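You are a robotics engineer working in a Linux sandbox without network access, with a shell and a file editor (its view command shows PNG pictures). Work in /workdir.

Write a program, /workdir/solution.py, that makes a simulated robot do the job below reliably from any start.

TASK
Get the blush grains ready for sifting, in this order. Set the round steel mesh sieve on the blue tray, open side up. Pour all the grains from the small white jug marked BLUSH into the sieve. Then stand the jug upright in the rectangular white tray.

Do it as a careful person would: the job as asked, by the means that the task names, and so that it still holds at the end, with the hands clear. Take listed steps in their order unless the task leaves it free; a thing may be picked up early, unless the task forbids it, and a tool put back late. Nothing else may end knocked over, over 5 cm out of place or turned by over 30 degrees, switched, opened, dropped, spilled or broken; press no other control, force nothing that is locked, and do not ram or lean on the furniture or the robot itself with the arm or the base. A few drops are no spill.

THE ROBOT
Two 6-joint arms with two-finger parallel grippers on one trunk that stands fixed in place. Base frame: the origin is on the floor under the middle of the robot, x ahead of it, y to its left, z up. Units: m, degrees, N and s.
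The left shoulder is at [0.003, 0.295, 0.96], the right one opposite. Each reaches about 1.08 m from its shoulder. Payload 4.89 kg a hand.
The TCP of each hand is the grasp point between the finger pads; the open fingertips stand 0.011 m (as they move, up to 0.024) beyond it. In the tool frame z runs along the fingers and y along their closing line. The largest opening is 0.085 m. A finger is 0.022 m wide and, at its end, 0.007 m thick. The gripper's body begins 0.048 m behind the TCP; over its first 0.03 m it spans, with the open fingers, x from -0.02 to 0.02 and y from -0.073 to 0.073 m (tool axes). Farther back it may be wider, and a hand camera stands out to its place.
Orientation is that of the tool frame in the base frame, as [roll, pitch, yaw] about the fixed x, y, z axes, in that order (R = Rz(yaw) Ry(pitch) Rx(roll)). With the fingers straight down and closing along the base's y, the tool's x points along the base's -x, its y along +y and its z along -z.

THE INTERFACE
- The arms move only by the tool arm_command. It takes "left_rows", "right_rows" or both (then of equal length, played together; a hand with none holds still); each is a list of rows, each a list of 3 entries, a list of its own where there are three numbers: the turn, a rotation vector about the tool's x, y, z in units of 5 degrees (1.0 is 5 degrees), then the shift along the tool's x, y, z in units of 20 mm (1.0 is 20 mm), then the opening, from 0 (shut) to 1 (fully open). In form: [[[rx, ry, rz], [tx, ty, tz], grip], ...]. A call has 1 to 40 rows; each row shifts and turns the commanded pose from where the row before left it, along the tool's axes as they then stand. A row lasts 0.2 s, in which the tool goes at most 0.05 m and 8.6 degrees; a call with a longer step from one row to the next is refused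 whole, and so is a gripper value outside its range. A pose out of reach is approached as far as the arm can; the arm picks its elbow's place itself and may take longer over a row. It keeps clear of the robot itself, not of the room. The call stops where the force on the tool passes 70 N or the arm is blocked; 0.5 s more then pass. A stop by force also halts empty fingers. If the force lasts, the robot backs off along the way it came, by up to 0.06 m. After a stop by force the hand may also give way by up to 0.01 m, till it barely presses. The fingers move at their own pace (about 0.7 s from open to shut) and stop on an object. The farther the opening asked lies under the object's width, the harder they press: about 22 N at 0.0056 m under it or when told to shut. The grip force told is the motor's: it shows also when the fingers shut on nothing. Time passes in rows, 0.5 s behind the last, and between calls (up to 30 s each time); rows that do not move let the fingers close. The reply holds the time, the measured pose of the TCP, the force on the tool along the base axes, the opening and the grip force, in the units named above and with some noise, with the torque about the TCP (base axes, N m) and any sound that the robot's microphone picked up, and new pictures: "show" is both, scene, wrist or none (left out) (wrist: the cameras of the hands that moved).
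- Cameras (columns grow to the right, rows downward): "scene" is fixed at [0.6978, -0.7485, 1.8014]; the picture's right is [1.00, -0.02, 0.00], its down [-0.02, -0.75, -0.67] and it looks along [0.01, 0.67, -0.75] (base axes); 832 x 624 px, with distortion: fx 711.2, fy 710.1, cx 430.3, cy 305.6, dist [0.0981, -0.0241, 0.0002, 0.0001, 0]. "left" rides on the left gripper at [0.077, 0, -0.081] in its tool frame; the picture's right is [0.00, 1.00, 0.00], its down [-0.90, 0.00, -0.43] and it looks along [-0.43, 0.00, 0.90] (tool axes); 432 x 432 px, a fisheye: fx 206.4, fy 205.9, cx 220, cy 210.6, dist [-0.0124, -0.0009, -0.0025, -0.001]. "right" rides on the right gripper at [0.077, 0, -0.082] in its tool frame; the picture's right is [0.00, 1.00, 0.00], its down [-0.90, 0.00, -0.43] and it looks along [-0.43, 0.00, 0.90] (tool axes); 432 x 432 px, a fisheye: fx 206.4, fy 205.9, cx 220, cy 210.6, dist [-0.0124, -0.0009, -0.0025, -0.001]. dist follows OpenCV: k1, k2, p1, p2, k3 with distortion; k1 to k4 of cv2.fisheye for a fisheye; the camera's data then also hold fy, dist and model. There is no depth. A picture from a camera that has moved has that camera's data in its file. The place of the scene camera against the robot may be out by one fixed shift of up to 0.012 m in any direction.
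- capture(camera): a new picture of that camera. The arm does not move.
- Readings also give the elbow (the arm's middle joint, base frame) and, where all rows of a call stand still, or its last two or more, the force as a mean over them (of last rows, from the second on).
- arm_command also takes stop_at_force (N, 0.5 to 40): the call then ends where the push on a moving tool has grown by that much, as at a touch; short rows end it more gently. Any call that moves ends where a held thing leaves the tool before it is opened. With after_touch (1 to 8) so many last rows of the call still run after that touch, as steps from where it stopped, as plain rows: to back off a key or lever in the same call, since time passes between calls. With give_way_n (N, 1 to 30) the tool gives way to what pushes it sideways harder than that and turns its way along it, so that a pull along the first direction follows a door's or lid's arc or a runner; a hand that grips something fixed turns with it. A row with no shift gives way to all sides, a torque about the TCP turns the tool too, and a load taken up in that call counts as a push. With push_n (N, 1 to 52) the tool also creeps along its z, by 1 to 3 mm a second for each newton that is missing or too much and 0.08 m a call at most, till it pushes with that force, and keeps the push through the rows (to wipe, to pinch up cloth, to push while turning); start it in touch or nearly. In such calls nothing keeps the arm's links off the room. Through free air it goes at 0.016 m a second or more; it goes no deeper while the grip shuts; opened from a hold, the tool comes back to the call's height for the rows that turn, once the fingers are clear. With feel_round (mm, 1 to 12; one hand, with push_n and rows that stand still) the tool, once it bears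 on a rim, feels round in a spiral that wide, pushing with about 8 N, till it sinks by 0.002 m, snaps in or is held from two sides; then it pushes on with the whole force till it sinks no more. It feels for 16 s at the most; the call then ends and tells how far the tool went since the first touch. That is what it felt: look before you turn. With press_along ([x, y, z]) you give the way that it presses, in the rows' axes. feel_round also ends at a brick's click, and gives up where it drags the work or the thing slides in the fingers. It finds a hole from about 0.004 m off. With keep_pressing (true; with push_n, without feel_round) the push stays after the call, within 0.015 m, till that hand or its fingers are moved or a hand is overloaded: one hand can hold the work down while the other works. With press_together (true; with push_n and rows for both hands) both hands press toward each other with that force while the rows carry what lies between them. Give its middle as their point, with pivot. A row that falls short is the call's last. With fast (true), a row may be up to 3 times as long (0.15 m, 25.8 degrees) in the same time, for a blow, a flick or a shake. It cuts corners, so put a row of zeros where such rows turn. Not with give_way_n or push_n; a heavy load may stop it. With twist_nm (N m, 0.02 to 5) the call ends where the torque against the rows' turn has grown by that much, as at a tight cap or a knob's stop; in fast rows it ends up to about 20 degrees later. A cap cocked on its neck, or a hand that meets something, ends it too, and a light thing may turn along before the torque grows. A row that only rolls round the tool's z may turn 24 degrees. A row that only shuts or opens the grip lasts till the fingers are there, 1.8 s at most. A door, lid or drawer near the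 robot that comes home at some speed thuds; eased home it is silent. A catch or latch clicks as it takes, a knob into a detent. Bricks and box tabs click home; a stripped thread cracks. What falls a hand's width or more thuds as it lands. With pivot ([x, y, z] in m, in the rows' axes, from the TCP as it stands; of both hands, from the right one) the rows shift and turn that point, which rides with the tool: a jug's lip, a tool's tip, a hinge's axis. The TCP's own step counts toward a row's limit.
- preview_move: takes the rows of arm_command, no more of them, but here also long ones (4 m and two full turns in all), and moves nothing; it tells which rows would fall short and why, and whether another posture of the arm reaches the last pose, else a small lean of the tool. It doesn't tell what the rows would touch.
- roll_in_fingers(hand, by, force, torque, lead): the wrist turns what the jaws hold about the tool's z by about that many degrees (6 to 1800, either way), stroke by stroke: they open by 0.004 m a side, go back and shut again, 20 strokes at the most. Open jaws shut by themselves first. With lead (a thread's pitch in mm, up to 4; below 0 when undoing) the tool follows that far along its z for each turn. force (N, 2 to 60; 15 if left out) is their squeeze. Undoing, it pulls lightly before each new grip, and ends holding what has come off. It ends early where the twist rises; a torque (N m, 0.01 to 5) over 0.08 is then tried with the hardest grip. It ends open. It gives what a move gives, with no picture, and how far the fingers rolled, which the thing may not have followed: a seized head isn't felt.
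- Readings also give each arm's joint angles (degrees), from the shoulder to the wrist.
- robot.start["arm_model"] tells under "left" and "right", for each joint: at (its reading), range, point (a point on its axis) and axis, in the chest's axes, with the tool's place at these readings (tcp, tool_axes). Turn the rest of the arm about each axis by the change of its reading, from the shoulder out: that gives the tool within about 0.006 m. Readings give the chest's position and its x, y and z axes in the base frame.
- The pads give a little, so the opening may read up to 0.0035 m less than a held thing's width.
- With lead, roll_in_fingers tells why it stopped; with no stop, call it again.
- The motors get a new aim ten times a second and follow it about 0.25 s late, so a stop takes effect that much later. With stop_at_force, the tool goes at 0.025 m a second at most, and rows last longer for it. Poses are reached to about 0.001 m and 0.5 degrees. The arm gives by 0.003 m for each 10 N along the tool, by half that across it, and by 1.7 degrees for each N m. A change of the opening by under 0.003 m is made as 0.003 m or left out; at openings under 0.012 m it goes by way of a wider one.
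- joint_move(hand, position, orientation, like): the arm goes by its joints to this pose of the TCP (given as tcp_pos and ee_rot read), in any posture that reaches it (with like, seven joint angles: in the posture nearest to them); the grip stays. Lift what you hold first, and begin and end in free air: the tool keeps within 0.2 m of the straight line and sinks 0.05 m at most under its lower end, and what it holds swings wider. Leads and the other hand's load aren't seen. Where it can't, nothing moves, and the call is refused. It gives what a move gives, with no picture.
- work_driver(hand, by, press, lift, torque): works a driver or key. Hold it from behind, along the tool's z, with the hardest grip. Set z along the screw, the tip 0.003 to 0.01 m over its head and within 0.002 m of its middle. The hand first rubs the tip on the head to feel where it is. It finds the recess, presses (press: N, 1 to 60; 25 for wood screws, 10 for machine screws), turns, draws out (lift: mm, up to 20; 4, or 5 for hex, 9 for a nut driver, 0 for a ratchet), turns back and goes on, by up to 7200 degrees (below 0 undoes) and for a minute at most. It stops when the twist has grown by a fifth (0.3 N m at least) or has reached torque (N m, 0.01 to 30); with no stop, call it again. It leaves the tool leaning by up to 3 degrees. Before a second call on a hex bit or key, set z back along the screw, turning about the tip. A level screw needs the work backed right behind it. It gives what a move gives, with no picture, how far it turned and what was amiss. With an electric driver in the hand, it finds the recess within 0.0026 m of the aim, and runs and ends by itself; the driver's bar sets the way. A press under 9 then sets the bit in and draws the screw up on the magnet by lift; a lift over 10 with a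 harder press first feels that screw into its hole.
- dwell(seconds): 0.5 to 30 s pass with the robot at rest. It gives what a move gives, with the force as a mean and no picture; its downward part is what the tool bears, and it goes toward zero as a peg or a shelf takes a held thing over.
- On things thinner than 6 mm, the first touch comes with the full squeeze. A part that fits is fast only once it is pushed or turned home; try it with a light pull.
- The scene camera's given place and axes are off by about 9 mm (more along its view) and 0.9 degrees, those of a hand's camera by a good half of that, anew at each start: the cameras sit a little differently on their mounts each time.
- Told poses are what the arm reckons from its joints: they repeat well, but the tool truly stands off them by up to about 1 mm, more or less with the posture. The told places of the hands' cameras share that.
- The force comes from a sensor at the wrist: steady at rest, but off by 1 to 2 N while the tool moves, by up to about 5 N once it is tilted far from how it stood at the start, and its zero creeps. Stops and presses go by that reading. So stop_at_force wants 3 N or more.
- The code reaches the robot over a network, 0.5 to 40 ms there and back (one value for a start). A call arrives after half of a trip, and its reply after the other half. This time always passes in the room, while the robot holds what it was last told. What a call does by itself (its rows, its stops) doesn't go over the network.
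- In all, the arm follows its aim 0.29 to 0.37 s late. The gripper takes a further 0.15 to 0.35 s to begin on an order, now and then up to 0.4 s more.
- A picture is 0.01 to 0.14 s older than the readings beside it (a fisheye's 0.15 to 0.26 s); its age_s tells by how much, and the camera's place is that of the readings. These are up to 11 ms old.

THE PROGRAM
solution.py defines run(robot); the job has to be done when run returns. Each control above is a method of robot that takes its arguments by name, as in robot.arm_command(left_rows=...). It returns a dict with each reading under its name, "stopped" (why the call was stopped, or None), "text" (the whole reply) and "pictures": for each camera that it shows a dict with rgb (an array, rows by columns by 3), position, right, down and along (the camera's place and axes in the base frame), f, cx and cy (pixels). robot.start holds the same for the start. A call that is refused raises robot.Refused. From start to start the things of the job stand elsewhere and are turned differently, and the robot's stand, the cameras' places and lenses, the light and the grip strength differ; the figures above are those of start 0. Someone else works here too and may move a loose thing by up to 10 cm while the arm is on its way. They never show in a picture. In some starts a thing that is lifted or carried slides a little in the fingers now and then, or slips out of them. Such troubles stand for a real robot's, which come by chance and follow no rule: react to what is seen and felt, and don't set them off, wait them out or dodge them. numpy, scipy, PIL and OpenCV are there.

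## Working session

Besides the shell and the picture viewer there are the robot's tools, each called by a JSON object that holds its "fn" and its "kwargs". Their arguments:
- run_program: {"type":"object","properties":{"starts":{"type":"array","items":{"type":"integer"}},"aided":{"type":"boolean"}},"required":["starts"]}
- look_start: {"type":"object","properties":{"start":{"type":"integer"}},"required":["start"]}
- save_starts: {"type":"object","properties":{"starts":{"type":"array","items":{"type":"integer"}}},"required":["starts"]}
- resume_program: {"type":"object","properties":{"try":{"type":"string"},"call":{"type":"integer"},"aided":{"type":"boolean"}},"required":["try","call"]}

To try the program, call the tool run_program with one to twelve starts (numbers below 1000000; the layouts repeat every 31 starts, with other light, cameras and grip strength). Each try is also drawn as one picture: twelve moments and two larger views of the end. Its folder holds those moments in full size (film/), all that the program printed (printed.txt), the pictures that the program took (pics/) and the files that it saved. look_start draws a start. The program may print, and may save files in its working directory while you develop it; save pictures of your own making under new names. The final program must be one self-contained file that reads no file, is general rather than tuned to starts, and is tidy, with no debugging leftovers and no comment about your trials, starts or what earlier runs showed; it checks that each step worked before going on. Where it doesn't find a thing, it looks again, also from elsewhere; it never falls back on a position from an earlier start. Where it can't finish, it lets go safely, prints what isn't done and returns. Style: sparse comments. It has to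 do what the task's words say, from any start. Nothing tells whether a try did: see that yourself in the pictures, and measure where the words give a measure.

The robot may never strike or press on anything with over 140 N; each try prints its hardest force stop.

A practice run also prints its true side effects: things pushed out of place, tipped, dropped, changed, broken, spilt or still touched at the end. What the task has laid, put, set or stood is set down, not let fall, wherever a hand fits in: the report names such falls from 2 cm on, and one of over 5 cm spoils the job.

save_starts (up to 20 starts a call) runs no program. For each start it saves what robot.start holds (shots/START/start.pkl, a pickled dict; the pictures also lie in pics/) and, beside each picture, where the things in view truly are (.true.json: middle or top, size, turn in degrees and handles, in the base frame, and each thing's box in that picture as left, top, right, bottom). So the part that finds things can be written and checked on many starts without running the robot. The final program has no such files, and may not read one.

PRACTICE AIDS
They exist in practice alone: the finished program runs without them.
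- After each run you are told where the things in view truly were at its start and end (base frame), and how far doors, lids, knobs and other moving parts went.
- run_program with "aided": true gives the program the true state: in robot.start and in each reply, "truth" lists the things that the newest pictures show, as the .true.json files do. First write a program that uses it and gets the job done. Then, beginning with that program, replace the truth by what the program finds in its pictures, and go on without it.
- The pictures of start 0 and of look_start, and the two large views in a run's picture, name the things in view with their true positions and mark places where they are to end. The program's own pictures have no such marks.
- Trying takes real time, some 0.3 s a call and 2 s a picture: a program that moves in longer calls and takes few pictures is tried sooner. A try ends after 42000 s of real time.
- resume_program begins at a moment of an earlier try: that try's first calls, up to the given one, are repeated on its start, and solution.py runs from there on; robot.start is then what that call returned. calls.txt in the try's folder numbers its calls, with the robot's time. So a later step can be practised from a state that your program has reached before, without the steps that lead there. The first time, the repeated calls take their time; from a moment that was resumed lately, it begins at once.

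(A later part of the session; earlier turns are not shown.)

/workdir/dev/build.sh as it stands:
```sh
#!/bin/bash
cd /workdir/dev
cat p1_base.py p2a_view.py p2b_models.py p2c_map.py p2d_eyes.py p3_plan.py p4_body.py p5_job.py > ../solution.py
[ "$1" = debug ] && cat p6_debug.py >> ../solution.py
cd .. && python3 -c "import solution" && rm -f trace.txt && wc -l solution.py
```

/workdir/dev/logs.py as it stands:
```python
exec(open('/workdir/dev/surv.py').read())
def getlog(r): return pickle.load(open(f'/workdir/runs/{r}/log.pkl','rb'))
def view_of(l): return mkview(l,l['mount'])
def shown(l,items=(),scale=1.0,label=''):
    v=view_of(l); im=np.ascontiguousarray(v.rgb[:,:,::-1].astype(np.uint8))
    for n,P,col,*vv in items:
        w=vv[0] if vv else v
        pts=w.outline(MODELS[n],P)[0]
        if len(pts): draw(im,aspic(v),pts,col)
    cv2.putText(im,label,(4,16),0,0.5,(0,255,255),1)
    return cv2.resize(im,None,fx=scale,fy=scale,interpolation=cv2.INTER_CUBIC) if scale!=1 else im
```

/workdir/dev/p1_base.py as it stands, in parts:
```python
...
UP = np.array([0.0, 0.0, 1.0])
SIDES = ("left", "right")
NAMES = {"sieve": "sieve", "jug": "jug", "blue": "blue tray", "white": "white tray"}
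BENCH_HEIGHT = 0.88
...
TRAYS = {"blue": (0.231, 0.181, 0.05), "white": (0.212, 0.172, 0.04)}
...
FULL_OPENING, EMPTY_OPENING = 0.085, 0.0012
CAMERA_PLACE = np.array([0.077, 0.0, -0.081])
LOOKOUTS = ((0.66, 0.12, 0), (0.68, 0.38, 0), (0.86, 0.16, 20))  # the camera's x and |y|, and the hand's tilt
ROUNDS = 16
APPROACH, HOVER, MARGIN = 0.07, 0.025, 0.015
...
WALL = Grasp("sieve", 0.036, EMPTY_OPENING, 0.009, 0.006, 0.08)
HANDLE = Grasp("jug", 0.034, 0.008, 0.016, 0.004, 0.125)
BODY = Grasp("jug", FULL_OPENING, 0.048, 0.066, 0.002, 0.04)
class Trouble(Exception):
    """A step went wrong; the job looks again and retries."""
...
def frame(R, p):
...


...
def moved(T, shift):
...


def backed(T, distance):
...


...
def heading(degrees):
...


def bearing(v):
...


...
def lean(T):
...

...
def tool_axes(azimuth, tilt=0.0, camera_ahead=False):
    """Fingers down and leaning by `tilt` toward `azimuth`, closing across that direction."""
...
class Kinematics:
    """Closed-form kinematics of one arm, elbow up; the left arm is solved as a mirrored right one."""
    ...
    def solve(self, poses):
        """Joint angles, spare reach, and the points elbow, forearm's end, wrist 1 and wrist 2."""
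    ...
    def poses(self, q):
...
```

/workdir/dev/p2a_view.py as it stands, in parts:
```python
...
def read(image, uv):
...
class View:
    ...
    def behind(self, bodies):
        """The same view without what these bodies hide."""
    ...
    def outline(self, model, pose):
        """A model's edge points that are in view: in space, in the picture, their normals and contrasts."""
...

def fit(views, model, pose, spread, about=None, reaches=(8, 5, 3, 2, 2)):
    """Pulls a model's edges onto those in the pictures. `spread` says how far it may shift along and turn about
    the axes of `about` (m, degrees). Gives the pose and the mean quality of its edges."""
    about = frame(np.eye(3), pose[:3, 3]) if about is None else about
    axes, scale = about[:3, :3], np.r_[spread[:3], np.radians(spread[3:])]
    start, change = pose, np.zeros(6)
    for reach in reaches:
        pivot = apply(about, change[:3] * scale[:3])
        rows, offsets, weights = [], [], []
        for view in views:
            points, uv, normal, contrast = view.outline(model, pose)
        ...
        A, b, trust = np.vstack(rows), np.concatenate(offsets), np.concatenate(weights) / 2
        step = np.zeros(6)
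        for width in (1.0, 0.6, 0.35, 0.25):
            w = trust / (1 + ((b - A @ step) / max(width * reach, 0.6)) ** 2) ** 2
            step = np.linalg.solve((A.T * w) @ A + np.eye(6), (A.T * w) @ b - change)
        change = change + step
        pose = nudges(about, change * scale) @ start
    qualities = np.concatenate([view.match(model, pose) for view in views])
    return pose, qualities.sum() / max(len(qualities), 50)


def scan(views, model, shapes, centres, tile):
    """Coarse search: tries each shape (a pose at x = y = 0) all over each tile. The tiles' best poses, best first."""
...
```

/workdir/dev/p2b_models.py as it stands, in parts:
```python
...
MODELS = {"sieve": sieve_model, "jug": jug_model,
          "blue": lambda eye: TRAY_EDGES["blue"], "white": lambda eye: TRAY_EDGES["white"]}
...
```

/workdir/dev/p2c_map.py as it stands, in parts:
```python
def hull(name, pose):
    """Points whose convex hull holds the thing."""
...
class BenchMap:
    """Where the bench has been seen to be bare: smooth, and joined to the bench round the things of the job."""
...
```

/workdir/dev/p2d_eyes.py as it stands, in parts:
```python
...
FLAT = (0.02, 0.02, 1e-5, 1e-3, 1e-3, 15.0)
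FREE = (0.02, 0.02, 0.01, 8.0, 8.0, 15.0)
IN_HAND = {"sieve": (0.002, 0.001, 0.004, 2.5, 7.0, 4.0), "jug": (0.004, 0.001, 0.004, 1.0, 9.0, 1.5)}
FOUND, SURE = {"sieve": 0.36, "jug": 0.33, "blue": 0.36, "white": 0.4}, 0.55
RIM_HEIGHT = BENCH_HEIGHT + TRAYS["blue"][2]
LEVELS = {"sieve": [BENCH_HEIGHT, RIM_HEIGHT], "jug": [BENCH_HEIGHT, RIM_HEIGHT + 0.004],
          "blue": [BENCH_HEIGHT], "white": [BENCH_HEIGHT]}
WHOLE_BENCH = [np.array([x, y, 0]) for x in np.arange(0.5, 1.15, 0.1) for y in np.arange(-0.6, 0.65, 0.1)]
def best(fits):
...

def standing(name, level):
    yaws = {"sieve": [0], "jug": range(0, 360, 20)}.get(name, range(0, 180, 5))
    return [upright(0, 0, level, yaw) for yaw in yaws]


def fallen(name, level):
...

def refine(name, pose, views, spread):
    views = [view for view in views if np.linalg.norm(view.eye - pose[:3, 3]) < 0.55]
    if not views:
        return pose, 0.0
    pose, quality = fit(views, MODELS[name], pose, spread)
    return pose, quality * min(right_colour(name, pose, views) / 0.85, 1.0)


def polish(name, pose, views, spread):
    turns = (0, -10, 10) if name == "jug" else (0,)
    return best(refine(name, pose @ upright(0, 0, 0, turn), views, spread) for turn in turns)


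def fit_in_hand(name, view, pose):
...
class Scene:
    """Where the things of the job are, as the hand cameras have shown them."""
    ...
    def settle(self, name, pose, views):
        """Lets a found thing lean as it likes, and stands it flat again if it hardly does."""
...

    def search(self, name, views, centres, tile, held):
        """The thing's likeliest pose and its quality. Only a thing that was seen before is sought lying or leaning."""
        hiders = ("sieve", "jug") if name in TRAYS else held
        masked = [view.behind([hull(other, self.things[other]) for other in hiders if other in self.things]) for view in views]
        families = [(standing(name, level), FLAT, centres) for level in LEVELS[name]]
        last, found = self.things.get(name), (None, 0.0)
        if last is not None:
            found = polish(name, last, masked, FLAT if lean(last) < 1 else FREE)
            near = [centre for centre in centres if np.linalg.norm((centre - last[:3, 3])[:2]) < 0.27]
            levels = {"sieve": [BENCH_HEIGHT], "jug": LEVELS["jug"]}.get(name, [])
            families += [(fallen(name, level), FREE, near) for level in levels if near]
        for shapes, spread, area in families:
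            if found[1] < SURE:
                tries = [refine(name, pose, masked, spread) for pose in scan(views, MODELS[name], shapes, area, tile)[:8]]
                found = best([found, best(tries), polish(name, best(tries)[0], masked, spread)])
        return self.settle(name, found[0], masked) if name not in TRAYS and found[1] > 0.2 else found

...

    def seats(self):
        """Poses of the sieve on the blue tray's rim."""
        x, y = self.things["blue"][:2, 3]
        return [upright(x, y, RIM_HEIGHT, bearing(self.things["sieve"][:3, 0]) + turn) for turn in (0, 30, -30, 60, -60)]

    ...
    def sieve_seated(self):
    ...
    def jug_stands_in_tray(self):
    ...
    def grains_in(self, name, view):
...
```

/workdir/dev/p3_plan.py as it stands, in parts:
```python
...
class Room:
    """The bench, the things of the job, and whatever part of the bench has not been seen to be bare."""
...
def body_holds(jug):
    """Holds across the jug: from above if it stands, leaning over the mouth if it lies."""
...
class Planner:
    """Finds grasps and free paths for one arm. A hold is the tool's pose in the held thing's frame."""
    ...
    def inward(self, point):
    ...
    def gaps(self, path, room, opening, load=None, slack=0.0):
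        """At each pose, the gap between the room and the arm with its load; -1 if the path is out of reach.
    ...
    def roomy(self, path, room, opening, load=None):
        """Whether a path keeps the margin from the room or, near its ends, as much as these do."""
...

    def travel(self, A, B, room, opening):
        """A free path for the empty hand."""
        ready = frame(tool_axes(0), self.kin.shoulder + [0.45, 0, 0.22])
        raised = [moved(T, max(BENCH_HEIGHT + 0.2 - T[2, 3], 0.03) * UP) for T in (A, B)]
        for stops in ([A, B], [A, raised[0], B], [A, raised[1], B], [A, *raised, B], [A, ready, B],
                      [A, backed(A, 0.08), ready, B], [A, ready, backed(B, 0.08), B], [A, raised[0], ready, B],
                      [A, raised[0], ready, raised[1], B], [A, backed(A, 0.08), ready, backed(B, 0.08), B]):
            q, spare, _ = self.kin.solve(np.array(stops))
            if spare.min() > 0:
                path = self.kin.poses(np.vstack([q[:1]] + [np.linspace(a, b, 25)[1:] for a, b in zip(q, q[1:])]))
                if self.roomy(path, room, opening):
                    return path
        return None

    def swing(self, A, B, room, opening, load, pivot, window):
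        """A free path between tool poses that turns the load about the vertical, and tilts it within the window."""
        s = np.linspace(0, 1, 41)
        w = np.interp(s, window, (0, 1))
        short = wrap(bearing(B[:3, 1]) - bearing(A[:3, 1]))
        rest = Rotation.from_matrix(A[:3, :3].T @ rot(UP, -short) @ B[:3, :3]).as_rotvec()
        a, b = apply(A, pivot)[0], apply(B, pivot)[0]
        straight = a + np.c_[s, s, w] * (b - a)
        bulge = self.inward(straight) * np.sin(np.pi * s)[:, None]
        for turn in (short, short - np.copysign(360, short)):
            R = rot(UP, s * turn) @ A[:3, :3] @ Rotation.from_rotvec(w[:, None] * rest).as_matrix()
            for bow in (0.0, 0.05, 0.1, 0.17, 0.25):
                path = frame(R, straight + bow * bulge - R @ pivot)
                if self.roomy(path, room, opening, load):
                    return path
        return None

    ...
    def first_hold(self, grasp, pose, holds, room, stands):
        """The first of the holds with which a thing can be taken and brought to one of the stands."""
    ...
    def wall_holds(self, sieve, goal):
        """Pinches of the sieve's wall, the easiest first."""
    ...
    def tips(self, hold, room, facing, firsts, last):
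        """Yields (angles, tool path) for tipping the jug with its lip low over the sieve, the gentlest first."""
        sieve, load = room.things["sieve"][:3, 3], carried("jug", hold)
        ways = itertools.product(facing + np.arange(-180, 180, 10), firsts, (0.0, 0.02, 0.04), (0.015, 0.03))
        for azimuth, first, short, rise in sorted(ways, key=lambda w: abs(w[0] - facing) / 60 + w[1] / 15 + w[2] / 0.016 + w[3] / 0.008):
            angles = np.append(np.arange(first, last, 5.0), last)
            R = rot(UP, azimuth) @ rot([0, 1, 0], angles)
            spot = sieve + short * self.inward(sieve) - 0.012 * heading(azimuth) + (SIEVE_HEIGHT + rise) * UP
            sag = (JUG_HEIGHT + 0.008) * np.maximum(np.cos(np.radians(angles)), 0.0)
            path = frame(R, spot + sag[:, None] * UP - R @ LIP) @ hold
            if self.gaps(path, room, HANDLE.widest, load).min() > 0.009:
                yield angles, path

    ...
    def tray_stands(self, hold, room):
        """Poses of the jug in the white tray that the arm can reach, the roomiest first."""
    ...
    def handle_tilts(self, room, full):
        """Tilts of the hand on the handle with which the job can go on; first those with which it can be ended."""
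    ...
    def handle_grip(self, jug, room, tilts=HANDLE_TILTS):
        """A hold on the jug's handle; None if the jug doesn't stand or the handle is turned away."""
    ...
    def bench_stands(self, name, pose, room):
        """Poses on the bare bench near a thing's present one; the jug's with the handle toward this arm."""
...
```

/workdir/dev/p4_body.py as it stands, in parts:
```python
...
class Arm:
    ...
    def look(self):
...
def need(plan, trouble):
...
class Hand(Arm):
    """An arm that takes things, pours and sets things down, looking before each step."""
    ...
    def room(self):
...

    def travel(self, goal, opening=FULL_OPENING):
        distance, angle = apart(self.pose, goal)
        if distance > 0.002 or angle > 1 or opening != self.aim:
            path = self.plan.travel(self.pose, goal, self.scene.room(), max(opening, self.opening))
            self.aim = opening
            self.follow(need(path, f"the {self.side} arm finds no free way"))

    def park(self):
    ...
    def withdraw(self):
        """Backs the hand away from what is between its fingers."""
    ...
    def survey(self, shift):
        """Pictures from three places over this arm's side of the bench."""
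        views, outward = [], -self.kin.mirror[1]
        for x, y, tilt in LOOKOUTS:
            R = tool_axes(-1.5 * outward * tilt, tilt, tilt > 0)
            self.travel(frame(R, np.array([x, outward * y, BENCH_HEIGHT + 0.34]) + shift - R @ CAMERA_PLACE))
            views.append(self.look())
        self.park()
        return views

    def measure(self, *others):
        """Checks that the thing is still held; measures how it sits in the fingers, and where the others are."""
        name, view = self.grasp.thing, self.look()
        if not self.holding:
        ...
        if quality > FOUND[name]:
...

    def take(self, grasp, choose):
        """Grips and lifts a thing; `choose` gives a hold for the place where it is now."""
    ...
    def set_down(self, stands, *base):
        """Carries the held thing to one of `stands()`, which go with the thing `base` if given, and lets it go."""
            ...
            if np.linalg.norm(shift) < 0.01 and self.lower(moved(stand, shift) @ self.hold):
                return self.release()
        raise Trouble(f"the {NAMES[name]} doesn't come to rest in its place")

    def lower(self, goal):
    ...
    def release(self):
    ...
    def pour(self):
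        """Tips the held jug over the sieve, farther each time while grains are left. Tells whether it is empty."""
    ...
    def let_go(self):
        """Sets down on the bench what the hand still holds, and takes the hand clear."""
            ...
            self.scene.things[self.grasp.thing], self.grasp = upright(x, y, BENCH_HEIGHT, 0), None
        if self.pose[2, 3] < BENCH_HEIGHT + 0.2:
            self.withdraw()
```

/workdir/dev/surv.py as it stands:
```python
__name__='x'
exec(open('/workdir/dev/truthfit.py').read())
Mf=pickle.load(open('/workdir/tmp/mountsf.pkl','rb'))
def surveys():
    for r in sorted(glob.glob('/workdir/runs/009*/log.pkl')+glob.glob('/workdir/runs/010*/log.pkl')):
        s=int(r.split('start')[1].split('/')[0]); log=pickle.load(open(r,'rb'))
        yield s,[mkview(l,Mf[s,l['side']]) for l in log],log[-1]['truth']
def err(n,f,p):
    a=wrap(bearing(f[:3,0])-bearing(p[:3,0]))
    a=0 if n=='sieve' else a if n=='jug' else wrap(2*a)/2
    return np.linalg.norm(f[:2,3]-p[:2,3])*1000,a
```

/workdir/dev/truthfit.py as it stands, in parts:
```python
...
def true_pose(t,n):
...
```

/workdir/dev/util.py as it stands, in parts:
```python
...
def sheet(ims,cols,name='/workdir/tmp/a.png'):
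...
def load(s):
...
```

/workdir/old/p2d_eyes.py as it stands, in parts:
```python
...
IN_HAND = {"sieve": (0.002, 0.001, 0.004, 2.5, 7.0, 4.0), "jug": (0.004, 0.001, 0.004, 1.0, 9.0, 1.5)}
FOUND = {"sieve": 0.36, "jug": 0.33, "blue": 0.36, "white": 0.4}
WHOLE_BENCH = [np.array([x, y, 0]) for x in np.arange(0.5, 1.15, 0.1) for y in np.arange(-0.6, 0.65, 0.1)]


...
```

```bash
cd /workdir && python3 - <<'EOF'
p='/workdir/dev/p3_plan.py'; s=open(p).read()
a=s.index('    def travel('); b=s.index('    def swing(')
s=s[:a]+'''    def travel(self, A, B, room, opening):
        """A free path for the empty hand, by as few stops as will do."""
        def ways_out(T):
            raised = moved(T, max(BENCH_HEIGHT + 0.2 - T[2, 3], 0.03) * UP)
            return [[], [raised], [backed(T, 0.08)], [moved(raised, [-0.1, -0.3 * T[1, 3], 0])]]

        middles = [[]] + [[frame(tool_axes(0), self.kin.shoulder * [1, y, 1] + [0.45, 0, 0.22])] for y in (1.0, 0.3)]
        for stops in sorted((sum(way, []) for way in itertools.product(ways_out(A), middles, ways_out(B))), key=len):
            q, spare, _ = self.kin.solve(np.array([A, *stops, B]))
            if spare.min() > 0:
                path = self.kin.poses(np.vstack([q[:1]] + [np.linspace(a, b, 25)[1:] for a, b in zip(q, q[1:])]))
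                if self.roomy(path, room, opening):
                    return path
        return None

    def viewpoint(self, start, point, room):
        """A path to where the camera sees a place on the bench from near by."""
        for tilt, turn, ahead in itertools.product((0, 20, 40), (0, -30, 30, -60, 60), (False, True)):
            R = tool_axes(bearing(-self.inward(point)) + turn, tilt, ahead)
            goal = frame(R, point - R @ (CAMERA_PLACE + [0, 0, 0.26]))
            if self.gaps(goal[None], room, FULL_OPENING)[0] > MARGIN and self.travel(start, goal, room, FULL_OPENING) is not None:
                return goal
        return None

'''+s[b:]
s=s.replace('"""A path to where the camera sees a place on the bench from near by."""','"""A tool pose from which the camera sees a place on the bench from near by."""')
s=s.replace("w[1] / 15 +","w[1] / 30 +")
open(p,'w').write(s)

p='/workdir/dev/p2a_view.py'; s=open(p).read()
s=s.replace("reaches=(8, 5, 3, 2, 2)):","reaches=(8, 5, 3, 2, 2), least=50):").replace("max(len(qualities), 50)","max(len(qualities), least)")
s=s.replace("Gives the pose and the mean quality of its edges.","Gives the pose and the mean quality of at `least` so many edge points.")
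open(p,'w').write(s)

p='/workdir/dev/p2d_eyes.py'; s=open(p).read()
s=s.replace('''def refine(name, pose, views, spread):''','''def refine(name, pose, views, spread, least=50):''').replace("fit(views, MODELS[name], pose, spread)","fit(views, MODELS[name], pose, spread, least=least)")
s=s.replace('''def polish(name, pose, views, spread):''','''def polish(name, pose, views, spread, least=50):''').replace("turn), views, spread) for turn in turns","turn), views, spread, least) for turn in turns")
s=s.replace('''def standing(name, level):
    yaws = {"sieve": [0], "jug": range(0, 360, 20)}.get(name, range(0, 180, 5))
    return''','''def standing(name, level, like=None):
    """Upright poses to try; a tray's are turned much `like` a given pose, for one corner looks like another."""
    yaws = {"sieve": [0], "jug": range(0, 360, 20)}.get(name, range(0, 180, 5))
    if name in TRAYS and like is not None:
        yaws = bearing(like[:3, 0]) + np.arange(-30, 31, 5)
    return''')
a=s.index('    def search('); b=s.index('    def seats(')
s=s[:a]+'''    def unhidden(self, name, views, held):
        hiders = [other for other in (("sieve", "jug") if name in TRAYS else held) if other in self.things]
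        return [view.behind([hull(other, self.things[other]) for other in hiders]) for view in views]

    def search(self, name, views, centres, tile, held):
        """The thing's likeliest pose and its quality. Only a thing that was seen before is sought lying or leaning."""
        masked, last, found = self.unhidden(name, views, held), self.things.get(name), (None, 0.0)
        families = [(standing(name, level, last if len(views) == 1 else None), FLAT, centres) for level in LEVELS[name]]
        if last is not None:
            found = polish(name, last, masked, FLAT if lean(last) < 1 else FREE, FEW_POINTS)
            near = [centre for centre in centres if np.linalg.norm((centre - last[:3, 3])[:2]) < 0.27]
            levels = {"sieve": [BENCH_HEIGHT], "jug": LEVELS["jug"]}.get(name, [])
            families += [(fallen(name, level), FREE, near) for level in levels if near]
        for shapes, spread, area in families:
            if found[1] < SURE:
                tries = [refine(name, pose, masked, spread) for pose in scan(views, MODELS[name], shapes, area, tile)[:8]]
                found = best([found, best(tries), polish(name, best(tries)[0], masked, spread)])
        return self.settle(name, found[0], masked) if name not in TRAYS and found[1] > 0.2 else found

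    def locate(self, name, views, centres=WHOLE_BENCH, tile=0.1, held=()):
        pose, quality = self.search(name, views, centres, tile, held)
        if quality < FOUND[name]:
            raise Trouble(f"the {NAMES[name]} isn't seen")
        self.things[name] = pose

    def track(self, name, view, held=()):
        """Looks for a thing in one near picture, round its last place, unless that place is hidden."""
        if len(self.unhidden(name, [view], held)[0].outline(MODELS[name], self.things[name])[0]) < FEW_POINTS:
            return
        x, y, z = self.things[name][:3, 3]
        tile = np.clip(0.3 * np.linalg.norm(view.eye - [x, y, z + 0.05]), 0.045, 0.1)
        steps = tile * np.arange(-round(0.12 / tile), round(0.12 / tile) + 1)
        self.locate(name, [view], [np.array([x + a, y + b, 0]) for a in steps for b in steps], tile, held)

'''+s[b:]
s=s.replace('''FOUND, SURE = {"sieve": 0.36, "jug": 0.33, "blue": 0.36, "white": 0.4}, 0.55
''','''FOUND = {"sieve": 0.36, "jug": 0.33, "blue": 0.36, "white": 0.4}
SURE, FEW_POINTS = 0.55, 22
''')
open(p,'w').write(s)

p='/workdir/dev/p4_body.py'; s=open(p).read()
s=s.replace('''    def measure(self, *others):''','''    def look_at(self, name):
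        """Finds a thing anew from near its last place, and gives the picture."""
        point = self.scene.things[name][:3, 3] + 0.04 * UP
        self.travel(need(self.plan.viewpoint(self.pose, point, self.scene.room()), f"the {NAMES[name]} is out of sight"))
        view = self.look()
        self.scene.track(name, view)
        return view

    def measure(self, *others):''')
s=s.replace('''                return self.release()
''','''                self.release()
                return self.scene.track(name, self.look())
''')
s=s.replace('''        if self.pose[2, 3] < BENCH_HEIGHT + 0.2:
            self.withdraw()
''','''        for _ in range(3):
            if self.pose[2, 3] < BENCH_HEIGHT + 0.17:
                self.withdraw()
''')
open(p,'w').write(s)
EOF
cat > dev/p5_job.py <<'EOF'


# ---------------------------------------------------------------- the job

class Job:
    """Does the first step that is still open; after any trouble it looks over the whole bench again."""

    def __init__(self, robot):
        self.scene = Scene()
        self.hands = [Hand(robot, side, self.scene) for side in SIDES]
        self.misses = self.pours = 0
        self.emptied = self.inspected = self.grains_seen = False

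    def next_step(self):
        if self.scene.map is None:
            return self.survey
        if not self.scene.sieve_seated():
            return self.seat_sieve
        if self.must_pour() or not self.scene.jug_stands_in_tray():
            return self.serve_jug
        return None if self.inspected else self.inspect

    def must_pour(self):
        return not self.emptied and self.pours < 2

    def nearest(self, name):
        return sorted(self.hands, key=lambda hand: np.linalg.norm(hand.kin.shoulder - self.scene.things[name][:3, 3]))

    def alone(self, hand):
        """Parks the other hand, so that this one has the bench to itself."""
        for other in self.hands:
            if other is not hand:
                other.park()
        self.inspected = False
        return hand

    def survey(self):
        """Finds all the things; one that isn't seen is looked for from near by, and next time from other places."""
        shift = 0.04 * (heading(180.0 + 100 * self.misses) - UP) if self.misses else np.zeros(3)
        self.misses += 1
        views = [view for hand in self.hands for view in self.alone(hand).survey(shift)]
        for name in NAMES:
            try:
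                self.scene.locate(name, views)
            except Trouble:
                if name not in self.scene.things:
                    raise
                self.alone(self.nearest(name)[0]).look_at(name)
        self.scene.map, self.misses = BenchMap(views, self.scene.things), 0

    def move(self, grasp, hold_for, stands, *base):
        able = (hand for hand in self.nearest(grasp.thing) if hold_for(hand) is not None)
        hand = self.alone(need(next(able, None), f"neither hand can move the {NAMES[grasp.thing]}"))
        hand.take(grasp, lambda: hold_for(hand))
        hand.set_down(stands, *base)

    def seat_sieve(self):
        scene = self.scene

        def hold_for(hand):
            sieve, seats = scene.things["sieve"], scene.seats()
            return hand.plan.first_hold(WALL, sieve, hand.plan.wall_holds(sieve, seats[0]), scene.room("sieve"), seats)

        self.move(WALL, hold_for, scene.seats, "blue")

    def turn_jug(self, taker):
        """Stands the jug on the bench so that the hand `taker` gets at its handle."""
        scene = self.scene

        def stands():
            return taker.plan.bench_stands("jug", scene.things["jug"], scene.room("jug"))

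        def hold_for(hand):
            jug = scene.things["jug"]
            return hand.plan.first_hold(BODY, jug, body_holds(jug), scene.room("jug"), stands())

        self.move(BODY, hold_for, stands)

    def serve_jug(self):
        scene = self.scene
        ways = ((hand, hand.plan.handle_tilts(scene.room("jug"), self.must_pour())) for hand in self.nearest("white"))
        hand, tilts = need(next((way for way in ways if way[1]), None), "neither hand reaches the jug's next place")

        def choose():
            return hand.plan.handle_grip(scene.things["jug"], scene.room("jug"), tilts)

        if choose() is None:
            return self.turn_jug(hand)
        self.alone(hand).take(HANDLE, choose)
        if self.must_pour():
            self.emptied = hand.pour()
            self.pours += 1
        hand.set_down(lambda: hand.plan.tray_stands(hand.hold, hand.room()), "white")

    def inspect(self):
        hand = self.alone(self.nearest("jug")[0])
        view = hand.look_at("sieve")
        self.scene.track("blue", view)
        self.grains_seen = self.scene.grains_in("sieve", view)
        hand.park()
        self.inspected = True

    def recover(self, park=False):
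        self.scene.map, self.inspected = self.scene.map, False
        for hand in self.hands:
            try:
                hand.let_go()
                if park:
                    hand.park()
            except Trouble as trouble:
                print(f"While letting go: {trouble}")
        self.scene.map = None

    def not_done(self):
        if len(self.scene.things) < len(NAMES):
            return [f"the {NAMES[name]} wasn't found" for name in NAMES if name not in self.scene.things]
        checks = {"the sieve isn't on the blue tray": self.scene.sieve_seated(),
                  "the jug isn't poured out": self.emptied,
                  "no grains were seen in the sieve": self.grains_seen,
                  "the jug doesn't stand in the white tray": self.scene.jug_stands_in_tray()}
        return [text for text, holds in checks.items() if not holds]


def run(robot):
    job = Job(robot)
    for _ in range(ROUNDS):
        step = job.next_step()
        if step is None:
            break
        try:
            step()
        except Trouble as trouble:
            print(f"Trouble: {trouble}")
            job.recover()
    else:
        job.recover(park=True)
    open_points = job.not_done()
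    print("Not done: " + "; ".join(open_points) if open_points else "Done.")
EOF
python3 - <<'EOF'
p='/workdir/dev/p5_job.py'; s=open(p).read()
s=s.replace("        self.scene.map, self.inspected = self.scene.map, False\n","")
open(p,'w').write(s)
p='/workdir/dev/p4_body.py'; s=open(p).read()
s=s.replace("        self.park()\n        return views","        return views")
open(p,'w').write(s)
p='/workdir/dev/p1_base.py'; s=open(p).read()
s=s.replace("ROUNDS = 16","ROUNDS = 30")
open(p,'w').write(s)
EOF
cat > tmp/t9.py <<'EOF'
exec(open('/workdir/dev/logs.py').read())
for r,ks in (('011_start1',(9,20)),('011_start2',(9,)),('011_start10',(18,))):
    log=getlog(r)
    for k in ks:
        l=log[k]; v=view_of(l); sc=Scene(); sc.things=dict(l['things']); sc.things['sieve']=fit_in_hand('sieve',v,v.tool@np.linalg.inv(l['hold']))[0]
        was=sc.things['blue']; P=true_pose(l['truth'],'blue')
        old=sc.search; sc.search=lambda *a:(lambda r:(print(round(r[1],2),end=' '),r)[1])(old(*a))
        for sh in ((0,0),(0.04,0),(0,-0.05),(-0.06,0.06)):
            sc.things['blue']=moved(was,[*sh,0])
            try: sc.track('blue',v,['sieve']); print(r,k,sh,np.round(err('blue',sc.things['blue'],P),1))
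            except Trouble as e: print(r,k,sh,e)
d,_=load(2); P={a:Planner(Kinematics(d,a)) for a in SIDES}
for x,y in ((0.55,0.1),(0.7,0.0),(0.85,-0.13),(1.08,0.0),(1.08,0.3),(0.95,0.4),(0.6,0.45),(0.6,-0.45),(0.9,-0.4)):
    for a in SIDES:
        p=P[a]; st=frame(tool_axes(0), p.kin.shoulder + p.kin.mirror * [0.33, -0.1, 0.25])
        g=p.viewpoint(st,np.array([x,y,0.92]),Room({},None)); print((x,y),a,None if g is None else (g[:3,3].round(2).tolist(),round(180-lean(g))),end=' ')
    print()
EOF
python3 tmp/t9.py
```

```text
0.73 011_start1 9 (0, 0) [1.5 0.5]
011_start1 9 (0.04, 0) [40.3  0.6]
0.41 011_start1 9 (0, -0.05) [1.5 0.5]
0.41 011_start1 9 (-0.06, 0.06) [1.5 0.5]
0.81 011_start1 20 (0, 0) [1.2 0.3]
011_start1 20 (0.04, 0) [42.2  0.3]
0.81 011_start1 20 (0, -0.05) [1.3 0.3]
0.81 011_start1 20 (-0.06, 0.06) [1.3 0.3]
0.8 011_start2 9 (0, 0) [1.2 0.2]
011_start2 9 (0.04, 0) [39.7 -0.4]
011_start2 9 (0, -0.05) [47.7 -0.4]
0.55 011_start2 9 (-0.06, 0.06) [ 7.9 -0.1]
0.8 011_start10 18 (0, 0) [0.3 0.3]
011_start10 18 (0.04, 0) [38.2 -0.1]
0.48 011_start10 18 (0, -0.05) [0.3 0.3]
011_start10 18 (-0.06, 0.06) [87.  -0.1]
(0.55, 0.1) left ([0.61, 0.06, 1.1], 0) (0.55, 0.1) right ([0.6, 0.16, 1.1], 0) 
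(0.7, 0.0) left ([0.64, 0.04, 1.1], 0) (0.7, 0.0) right ([0.64, -0.04, 1.1], 0) 
(0.85, -0.13) left ([0.74, -0.05, 1.06], 20) (0.85, -0.13) right ([0.78, -0.16, 1.1], 0) 
(1.08, 0.0) left None (1.08, 0.0) right None 
(1.08, 0.3) left ([1.02, 0.31, 1.11], 40) (1.08, 0.3) right None 
(0.95, 0.4) left ([0.82, 0.4, 1.06], 20) (0.95, 0.4) right None 
(0.6, 0.45) left ([0.68, 0.45, 1.1], 0) (0.6, 0.45) right ([0.48, 0.39, 1.06], 20) 
(0.6, -0.45) left ([0.6, -0.32, 1.06], 20) (0.6, -0.45) right ([0.68, -0.45, 1.1], 0) 
(0.9, -0.4) left None (0.9, -0.4) right ([0.82, -0.4, 1.1], 0) 
```

```bash
cd /workdir && python3 - <<'EOF'
p='/workdir/dev/p3_plan.py'; s=open(p).read()
s=s.replace("for tilt, turn, ahead in itertools.product((0, 20, 40), (0, -30, 30, -60, 60), (False, True)):","for distance, tilt, turn, ahead in itertools.product((0.26, 0.34), (0, 20, 40), (0, -30, 30), (False, True)):").replace("[0, 0, 0.26]","[0, 0, distance]")
open(p,'w').write(s)
EOF
python3 tmp/t9.py | tail -9; dev/build.sh debug
```

```text
(0.55, 0.1) left ([0.61, 0.06, 1.1], 0) (0.55, 0.1) right ([0.6, 0.16, 1.1], 0) 
(0.7, 0.0) left ([0.64, 0.04, 1.1], 0) (0.7, 0.0) right ([0.64, -0.04, 1.1], 0) 
(0.85, -0.13) left ([0.74, -0.05, 1.06], 20) (0.85, -0.13) right ([0.78, -0.16, 1.1], 0) 
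(1.08, 0.0) left ([0.94, 0.18, 1.07], 40) (1.08, 0.0) right ([0.86, 0.03, 1.07], 40) 
(1.08, 0.3) left ([1.02, 0.31, 1.11], 40) (1.08, 0.3) right None 
(0.95, 0.4) left ([0.82, 0.4, 1.06], 20) (0.95, 0.4) right None 
(0.6, 0.45) left ([0.68, 0.45, 1.1], 0) (0.6, 0.45) right ([0.48, 0.39, 1.06], 20) 
(0.6, -0.45) left ([0.6, -0.32, 1.06], 20) (0.6, -0.45) right ([0.68, -0.45, 1.1], 0) 
(0.9, -0.4) left ([0.84, -0.18, 1.07], 40) (0.9, -0.4) right ([0.82, -0.4, 1.1], 0) 
1386 solution.py
```

{"fn": "run_program", "kwargs": {"starts": [17,5,6,7,29,15], "aided": true}}

```text
start 17: the program ran to its end; ended at 162 s after 59 calls; force stops 0; side effects: none; picture: runs/012_start17/film.png
truly, at the start (base frame, m): test sieve middle [0.699, -0.237, 0.905], turned 89.0 degrees; catch tray middle [0.601, -0.009, 0.905], turned 12.0 degrees; blush jug middle [0.584, 0.342, 0.92], turned 45.0 degrees; tray middle [1.017, 0.09, 0.9], turned -38.0 degrees
truly, at the end (base frame, m): test sieve middle [0.598, -0.012, 0.955], turned 90.0 degrees; catch tray middle [0.601, -0.009, 0.905], turned 12.0 degrees; blush jug middle [1.017, 0.091, 0.924], turned -24.0 degrees; tray middle [1.017, 0.09, 0.9], turned -38.0 degrees; beaker middle [0.64, 0.472, 0.925], turned -171.0 degrees; bench brush middle [0.75, -0.55, 0.919], turned -175.0 degrees
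truly, parts that move: stirrer plate stir dial turns from 0 (shut) to 180 (open) degrees: 0 at the start, 0 to 0 on the way, 0 at the end; stirrer plate heat dial turns from 270 (shut) to 0 (open) degrees: 270 at the start, 270 to 270 on the way, 270 at the end; lab balance side door slides from 0 (shut) to 108 (open) mm: 0 at the start, 0 to 0 on the way, 0 at the end; lab balance tare button slides from 0 (shut) to 2 (open) mm: -0 at the start, -0 to -0 on the way, -0 at the end
Done.

start 5: the program ran to its end; ended at 182 s after 75 calls; force stops 0; side effects: none; picture: runs/012_start5/film.png
truly, at the start (base frame, m): test sieve middle [0.655, -0.313, 0.905], turned 104.0 degrees; catch tray middle [0.689, 0.007, 0.905], turned 115.0 degrees; blush jug middle [0.627, 0.289, 0.92], turned -86.0 degrees; tray middle [0.965, 0.217, 0.9], turned 180.0 degrees
truly, at the end (base frame, m): test sieve middle [0.688, 0.007, 0.955], turned 107.0 degrees; catch tray middle [0.689, 0.007, 0.905], turned 115.0 degrees; blush jug middle [0.963, 0.219, 0.924], turned -17.0 degrees; tray middle [0.965, 0.217, 0.9], turned 180.0 degrees; beaker middle [0.593, 0.42, 0.925], turned -171.0 degrees; weighing dish middle [0.67, 0.61, 0.89], turned -180.0 degrees
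truly, parts that move: stirrer plate stir dial turns from 0 (shut) to 180 (open) degrees: 0 at the start, 0 to 0 on the way, 0 at the end; stirrer plate heat dial turns from 270 (shut) to 0 (open) degrees: 270 at the start, 270 to 270 on the way, 270 at the end; lab balance side door slides from 0 (shut) to 108 (open) mm: 0 at the start, 0 to 0 on the way, 0 at the end; lab balance tare button slides from 0 (shut) to 2 (open) mm: -0 at the start, -0 to -0 on the way, -0 at the end
Done.

start 6: the program ran to its end; ended at 258 s after 98 calls; force stops 0; side effects: none; picture: runs/012_start6/film.png
truly, at the start (base frame, m): test sieve middle [0.753, -0.287, 0.905], turned 58.0 degrees; catch tray middle [0.77, 0.042, 0.905], turned -90.0 degrees; blush jug middle [0.62, 0.115, 0.92], turned 109.0 degrees; tray middle [1.006, 0.151, 0.9], turned 131.0 degrees
truly, at the end (base frame, m): test sieve middle [0.77, 0.04, 0.955], turned 50.0 degrees; catch tray middle [0.77, 0.042, 0.905], turned -90.0 degrees; blush jug middle [1.004, 0.152, 0.924], turned -21.0 degrees; tray middle [1.006, 0.151, 0.9], turned 131.0 degrees; beaker middle [0.69, 0.522, 0.925], turned -172.0 degrees
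truly, parts that move: stirrer plate stir dial turns from 0 (shut) to 180 (open) degrees: 0 at the start, 0 to 0 on the way, 0 at the end; stirrer plate heat dial turns from 270 (shut) to 0 (open) degrees: 270 at the start, 270 to 270 on the way, 270 at the end
Trouble: the fingers met something on their way to the sieve
Done.

start 7: the program ran to its end; ended at 208 s after 77 calls; force stops 0; side effects: none; picture: runs/012_start7/film.png
truly, at the start (base frame, m): test sieve middle [0.731, -0.206, 0.905], turned -140.0 degrees; catch tray middle [0.65, 0.118, 0.905], turned -47.0 degrees; blush jug middle [0.662, 0.412, 0.92], turned -107.0 degrees; tray middle [1.071, 0.243, 0.9], turned -3.0 degrees
truly, at the end (base frame, m): test sieve middle [0.649, 0.119, 0.955], turned -147.0 degrees; catch tray middle [0.65, 0.118, 0.905], turned -47.0 degrees; blush jug middle [1.069, 0.245, 0.924], turned -15.0 degrees; tray middle [1.071, 0.243, 0.9], turned -3.0 degrees; beaker middle [0.64, 0.554, 0.925], turned -172.0 degrees; bench brush middle [0.749, -0.45, 0.919], turned -175.0 degrees; weighing dish middle [0.62, 0.71, 0.89], turned 180.0 degrees
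truly, parts that move: stirrer plate stir dial turns from 0 (shut) to 180 (open) degrees: 0 at the start, 0 to 0 on the way, 0 at the end; stirrer plate heat dial turns from 270 (shut) to 0 (open) degrees: 270 at the start, 270 to 270 on the way, 270 at the end
Done.

start 29: the program ran to its end; ended at 155 s after 61 calls; force stops 0; side effects: none; picture: runs/012_start29/film.png
truly, at the start (base frame, m): test sieve middle [0.643, -0.195, 0.905], turned -18.0 degrees; catch tray middle [0.925, -0.019, 0.905], turned 148.0 degrees; blush jug middle [0.597, 0.266, 0.92], turned 82.0 degrees; tray middle [0.965, 0.253, 0.9], turned -92.0 degrees
truly, at the end (base frame, m): test sieve middle [0.932, -0.023, 0.955], turned -28.0 degrees; catch tray middle [0.925, -0.019, 0.905], turned 148.0 degrees; blush jug middle [0.965, 0.253, 0.924], turned -29.0 degrees; tray middle [0.965, 0.253, 0.9], turned -92.0 degrees; beaker middle [0.64, 0.534, 0.925], turned -172.0 degrees; weighing dish middle [0.62, 0.66, 0.89], turned 180.0 degrees; bench brush middle [0.749, -0.5, 0.919], turned -175.0 degrees
truly, parts that move: stirrer plate stir dial turns from 0 (shut) to 180 (open) degrees: 0 at the start, 0 to 0 on the way, 0 at the end; stirrer plate heat dial turns from 270 (shut) to 0 (open) degrees: 270 at the start, 270 to 270 on the way, 270 at the end; lab balance side door slides from 0 (shut) to 108 (open) mm: 0 at the start, 0 to 0 on the way, 0 at the end
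Done.

start 15: the program ran to its end; ended at 146 s after 59 calls; force stops 0; side effects: none; picture: runs/012_start15/film.png
truly, at the start (base frame, m): test sieve middle [0.664, -0.326, 0.905], turned 75.0 degrees; catch tray middle [0.78, -0.035, 0.905], turned -100.0 degrees; blush jug middle [0.67, 0.284, 0.92], turned 17.0 degrees; tray middle [1.042, 0.083, 0.9], turned -171.0 degrees; bench brush middle [0.75, -0.5, 0.919], turned -175.0 degrees
truly, at the end (base frame, m): test sieve middle [0.778, -0.034, 0.955], turned 82.0 degrees; catch tray middle [0.78, -0.035, 0.905], turned -100.0 degrees; blush jug middle [1.04, 0.083, 0.924], turned -24.0 degrees; tray middle [1.042, 0.083, 0.9], turned -171.0 degrees; weighing dish middle [0.62, 0.66, 0.89], turned -180.0 degrees; bench brush middle [0.75, -0.5, 0.919], turned -175.0 degrees
truly, parts that move: stirrer plate stir dial turns from 0 (shut) to 180 (open) degrees: 0 at the start, 0 to 0 on the way, 0 at the end; stirrer plate heat dial turns from 270 (shut) to 0 (open) degrees: 270 at the start, 270 to 270 on the way, 270 at the end; lab balance side door slides from 0 (shut) to 108 (open) mm: 0 at the start, 0 to 0 on the way, 0 at the end
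Done.
```

```bash
cd /workdir && cat > dev/digest.py <<'EOF'
import sys,glob,re,collections
Q=collections.defaultdict(list)
for f in sorted(glob.glob(f'/workdir/runs/{sys.argv[1]}/trace.txt')):
    out=[]
    for l in open(f):
        l=l.rstrip(); m=re.search(r'(search|in hand) (\w+) (x\d+ )?q ([\d.]+)',l); flag=False
        if m:
            q=float(m[4]); Q[m[1]+' '+m[2]+' '+(m[3] or '')].append(q); flag=q<0.42 or 'BAD' in l
            mv=re.search(r'moved \[([\d.]+), ([\d.]+)\]',l)
            if mv and float(mv[2])>9: flag=True
        if flag or re.search('TROUBLE|lowered False|take|END|Trace|Error',l) or ('STOP' in l and 'changed by as much' not in l): out.append(l[:165])
    print('==',f.split('/')[3]); print('\n'.join(out))
for k,v in sorted(Q.items()): print(k,len(v),min(v),sorted(v)[len(v)//2])
EOF
python3 dev/digest.py '012*'; sed -n 6,16p runs/012_start6/trace.txt | cut -c1-170; grep -A12 "take right" runs/012_start29/trace.txt | cut -c1-170
```

```text
== 012_start15
[35] take right sieve0.08 open 0.0852
[75] take left jug0.125 open 0.0852
[146] END cpu 16
== 012_start17
[52] take right sieve0.08 open 0.0852
[81] take left jug0.125 open 0.0852
[162] END cpu 21
== 012_start29
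[52] take right sieve0.08 open 0.0851
[86] take left jug0.125 open 0.0851
[155] END cpu 21
== 012_start5
[37] take right sieve0.08 open 0.0853
[84] take left jug0.04 open 0.0853
[95]   #12 in hand jug q 0.37 moved [0.001, 0.775] at [0.63, 0.267, 0.881] lean 0 | err [1.0, -2.0, 1.0] yaw -1 truelean 0
[97]   #13 in hand jug q 0.35 moved [0.0, 0.116] at [0.63, 0.267, 0.921] lean 0 | err [1.0, -1.0, 2.0] yaw -1 truelean 0
[102]   #14 in hand jug q 0.26 moved [0.005, 2.787] at [0.679, 0.267, 0.916] lean 2 | err [-1.0, 1.0, -4.0] yaw -3 truelean 0
[110] take left jug0.125 open 0.0853
[182] END cpu 20
== 012_start6
[36] take right sieve0.08 open 0.0851
[64] TROUBLE the fingers met something on their way to the sieve
[106] take right sieve0.08 open 0.0851
[153] take left jug0.04 open 0.0851
[179]   #21 in hand jug q 0.31 moved [0.0, 1.239] at [0.661, 0.26, 0.92] lean 0 | err [1.0, -0.0, 1.0] yaw 1 truelean 1
[192] take left jug0.125 open 0.0851
[258] END cpu 32
== 012_start7
[37] take right sieve0.08 open 0.0852
[87] take left jug0.04 open 0.0852
[106]   #14 in hand jug q 0.32 moved [0.007, 1.49] at [0.655, 0.392, 0.913] lean 2 | err [-1.0, 0.0, -5.0] yaw -3 truelean 1
[114] take left jug0.125 open 0.0852
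[208] END cpu 23
in hand jug  39 0.26 0.73
in hand sieve  18 0.47 0.58
search blue x1  12 0.59 0.78
search blue x6  7 0.53 0.68
search jug x1  18 0.43 0.63
search jug x6  7 0.48 0.5
search sieve x1  26 0.54 0.75
search sieve x6  7 0.54 0.58
search white x1  6 0.81 0.82
search white x6  7 0.59 0.62
[36] take right sieve0.08 open 0.0851
[61]   #6 search sieve x1 q 0.62 at [0.753, -0.287, 0.88] lean 0 | err [-0.0, 0.0, 0.0] yaw 0 truelean 0
[64] STOP stopped in row 3 (right hand): the force on the tool changed by as much as was asked; the 
[64] TROUBLE the fingers met something on their way to the sieve
[64] let_go left  open 0.0851
[64] let_go right  open 0.0365
[68] SURVEY cpu 15
[106]   #12 search sieve x6 q 0.56 at [0.779, -0.33, 0.88] lean 0 | err [0.0, 1.0, -0.0] yaw 0 truelean 0
[106]   #12 search jug x6 q 0.48 at [0.611, 0.135, 0.88] lean 0 | err [-3.0, 2.0, 0.0] yaw -1 truelean 0
[106]   #12 search blue x6 q 0.69 at [0.768, 0.041, 0.88] lean 0 | err [-2.0, -1.0, -0.0] yaw -0 truelean 0
[106]   #12 search white x6 q 0.62 at [1.006, 0.15, 0.88] lean 0 | err [0.0, -1.0, 0.0] yaw 0 truelean 0
[52] take right sieve0.08 open 0.0851
[57]   #6 search sieve x1 q 0.59 at [0.697, -0.205, 0.88] lean 0 | err [-0.0, -0.0, 0.0] yaw 0 truelean 0
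[58]   #7 search sieve x1 q 0.63 at [0.697, -0.206, 0.88] lean 0 | err [0.0, -1.0, 0.0] yaw 0 truelean 0
[65]   #8 in hand sieve q 0.47 moved [0.015, 5.375] at [0.706, -0.216, 0.878] lean 0 | err [2.0, 0.0, -3.0] yaw 0 truelean 0
[67]   #9 in hand sieve q 0.58 moved [0.003, 0.877] at [0.706, -0.218, 0.961] lean 1 | err [4.0, -1.0, 0.0] yaw 0 truelean 1
[67] set_down right  open 0.0033
[71]   #10 in hand sieve q 0.69 moved [0.003, 2.599] at [0.929, -0.023, 0.956] lean 1 | err [-0.0, -1.0, -0.0] yaw 0 truelean 1
[71]   #10 search blue x1 q 0.59 at [0.933, -0.024, 0.88] lean 0 | err [8.0, -5.0, -0.0] yaw -0 truelean 0
[75] STOP stopped in row 10 (right hand): the force on the tool changed by as much as was asked; the
[75]   lowered True [-1.0, -0.0, 1.0] F [0.6, 1.4, -2.1]
[75] release right  open 0.0033
[80]   #11 search sieve x1 q 0.73 at [0.933, -0.023, 0.93] lean 0 | err [1.0, -0.0, 0.0] yaw 0 truelean 0
[86] take left jug0.125 open 0.0851
```

```bash
cd /workdir && cat > tmp/t10.py <<'EOF'
exec(open('/workdir/dev/logs.py').read())
for r in sorted(glob.glob('/workdir/runs/01[12]*')):
    log=getlog(r.split('/')[-1])
    for k,l in enumerate(log):
        if not l['grasp'] or l['grasp'][0]!='sieve': continue
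        v=view_of(l); sc=Scene(); sc.things=dict(l['things']); S=v.tool@np.linalg.inv(l['hold'])
        if np.linalg.norm((S-l['things']['blue'])[:2,3])>0.02: continue
        sc.things['sieve']=fit_in_hand('sieve',v,S)[0]; m=sc.unhidden('blue',[v],['sieve']); P=true_pose(l['truth'],'blue')
        out=[]
        for sp in (FLAT,(0.005,0.005,1e-5,1e-3,1e-3,3),(0.002,0.002,1e-5,1e-3,1e-3,1),(0.001,0.001,1e-5,1e-3,1e-3,0.5)):
            f,q=refine('blue',sc.things['blue'],m,sp,22); out.append((round(q,2),round(float(err('blue',f,P)[0]),1)))
        print(r[-9:],k,len(m[0].outline(MODELS['blue'],P)[0]),round(err('blue',sc.things['blue'],P)[0],1),[(float(a),b) for a,b in out])
EOF
python3 tmp/t10.py
```

```text
11_start1 9 29 0.3 [(0.73, 1.5), (0.73, 1.5), (0.75, 1.4), (0.77, 1.2)]
11_start1 10 51 35.1 [(0.79, 35.7), (0.79, 35.7), (0.79, 35.6), (0.79, 35.4)]
11_start1 20 53 3.7 [(0.81, 1.2), (0.81, 0.9), (0.75, 0.8), (0.54, 3.0)]
1_start10 18 30 2.2 [(0.8, 0.3), (0.79, 0.5), (0.79, 0.6), (0.76, 0.9)]
11_start2 9 52 2.3 [(0.8, 1.2), (0.8, 1.2), (0.8, 1.2), (0.77, 1.2)]
2_start15 9 28 1.1 [(0.68, 0.4), (0.65, 0.9), (0.67, 1.2), (0.67, 1.3)]
2_start17 9 34 1.7 [(0.82, 0.9), (0.82, 0.9), (0.85, 0.7), (0.84, 0.9)]
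2_start29 10 44 8.3 [(0.59, 8.8), (0.59, 8.8), (0.59, 8.8), (0.59, 8.8)]
12_start5 9 33 0.9 [(0.78, 0.3), (0.77, 0.3), (0.77, 0.3), (0.75, 0.1)]
12_start6 16 36 2.1 [(0.79, 0.5), (0.79, 0.5), (0.79, 0.5), (0.67, 1.1)]
12_start7 9 24 0.2 [(0.78, 2.3), (0.78, 2.1), (0.76, 1.5), (0.63, 0.8)]
```

```bash
cd /workdir && head -5 runs/012_start29/trace.txt | cut -c1-170; tail -5 runs/012_start29/trace.txt | cut -c1-170; cat > tmp/t11.py <<'EOF'
exec(open('/workdir/dev/logs.py').read())
log=getlog('012_start29'); views=[view_of(l) for l in log[:6]]; P=true_pose(log[5]['truth'],'blue'); G=log[6]['things']['blue']
print(refine('blue',P,views,FLAT)[1], err('blue',refine('blue',P,views,FLAT)[0],P))
for _ in range(3):
    G,q=refine('blue',G,views,FLAT); print(q,err('blue',G,P))
G=log[6]['things']['blue']
ims=[]
for k in (2,5,10):
    l=log[k]; ims.append(shown(l,[('blue',G,(0,0,255))],2.0)[:700])
sheet(ims,3); im=cv2.imread('tmp/a.png'); cv2.imwrite('tmp/a.png',cv2.resize(im,None,fx=0.7,fy=0.7,interpolation=cv2.INTER_AREA))
EOF
python3 tmp/t11.py
```

```text
[0] SURVEY cpu 0
[36]   #5 search sieve x6 q 0.61 at [0.643, -0.194, 0.88] lean 0 | err [0.0, 1.0, -0.0] yaw 0 truelean 0
[36]   #5 search jug x6 q 0.50 at [0.601, 0.287, 0.88] lean 0 | err [1.0, 2.0, -0.0] yaw -0 truelean 0
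[36]   #5 search blue x6 q 0.53 at [0.932, -0.023, 0.88] lean 0 | err [7.0, -4.0, -0.0] yaw -1 truelean 0
[36]   #5 search white x6 q 0.70 at [0.966, 0.254, 0.88] lean 0 | err [1.0, 1.0, -0.0] yaw 0 truelean 0
[143]   #18 search jug x1 q 0.53 at [0.984, 0.244, 0.884] lean 0 | err [2.0, 1.0, 0.0] yaw 1 truelean 0
[149]   #19 search sieve x1 q 0.82 at [0.933, -0.024, 0.93] lean 0 | err [1.0, -1.0, 0.0] yaw 0 truelean 0
[149]   #19 search blue x1 q 0.60 at [0.933, -0.024, 0.88] lean 0 | err [8.0, -5.0, -0.0] yaw -0 truelean 0
[149]   grains 0.045
[155] END cpu 21
0.6532881883002258 (np.float64(1.4522668573111028), np.float64(-0.6954776916718117))
0.5278823469673811 (np.float64(8.291519480054601), np.float64(-0.6959192438316961))
0.5275647140204853 (np.float64(8.291343981487058), np.float64(-0.6957123173680486))
0.5274819898178281 (np.float64(8.29164444123079), np.float64(-0.6958325966722043))
```

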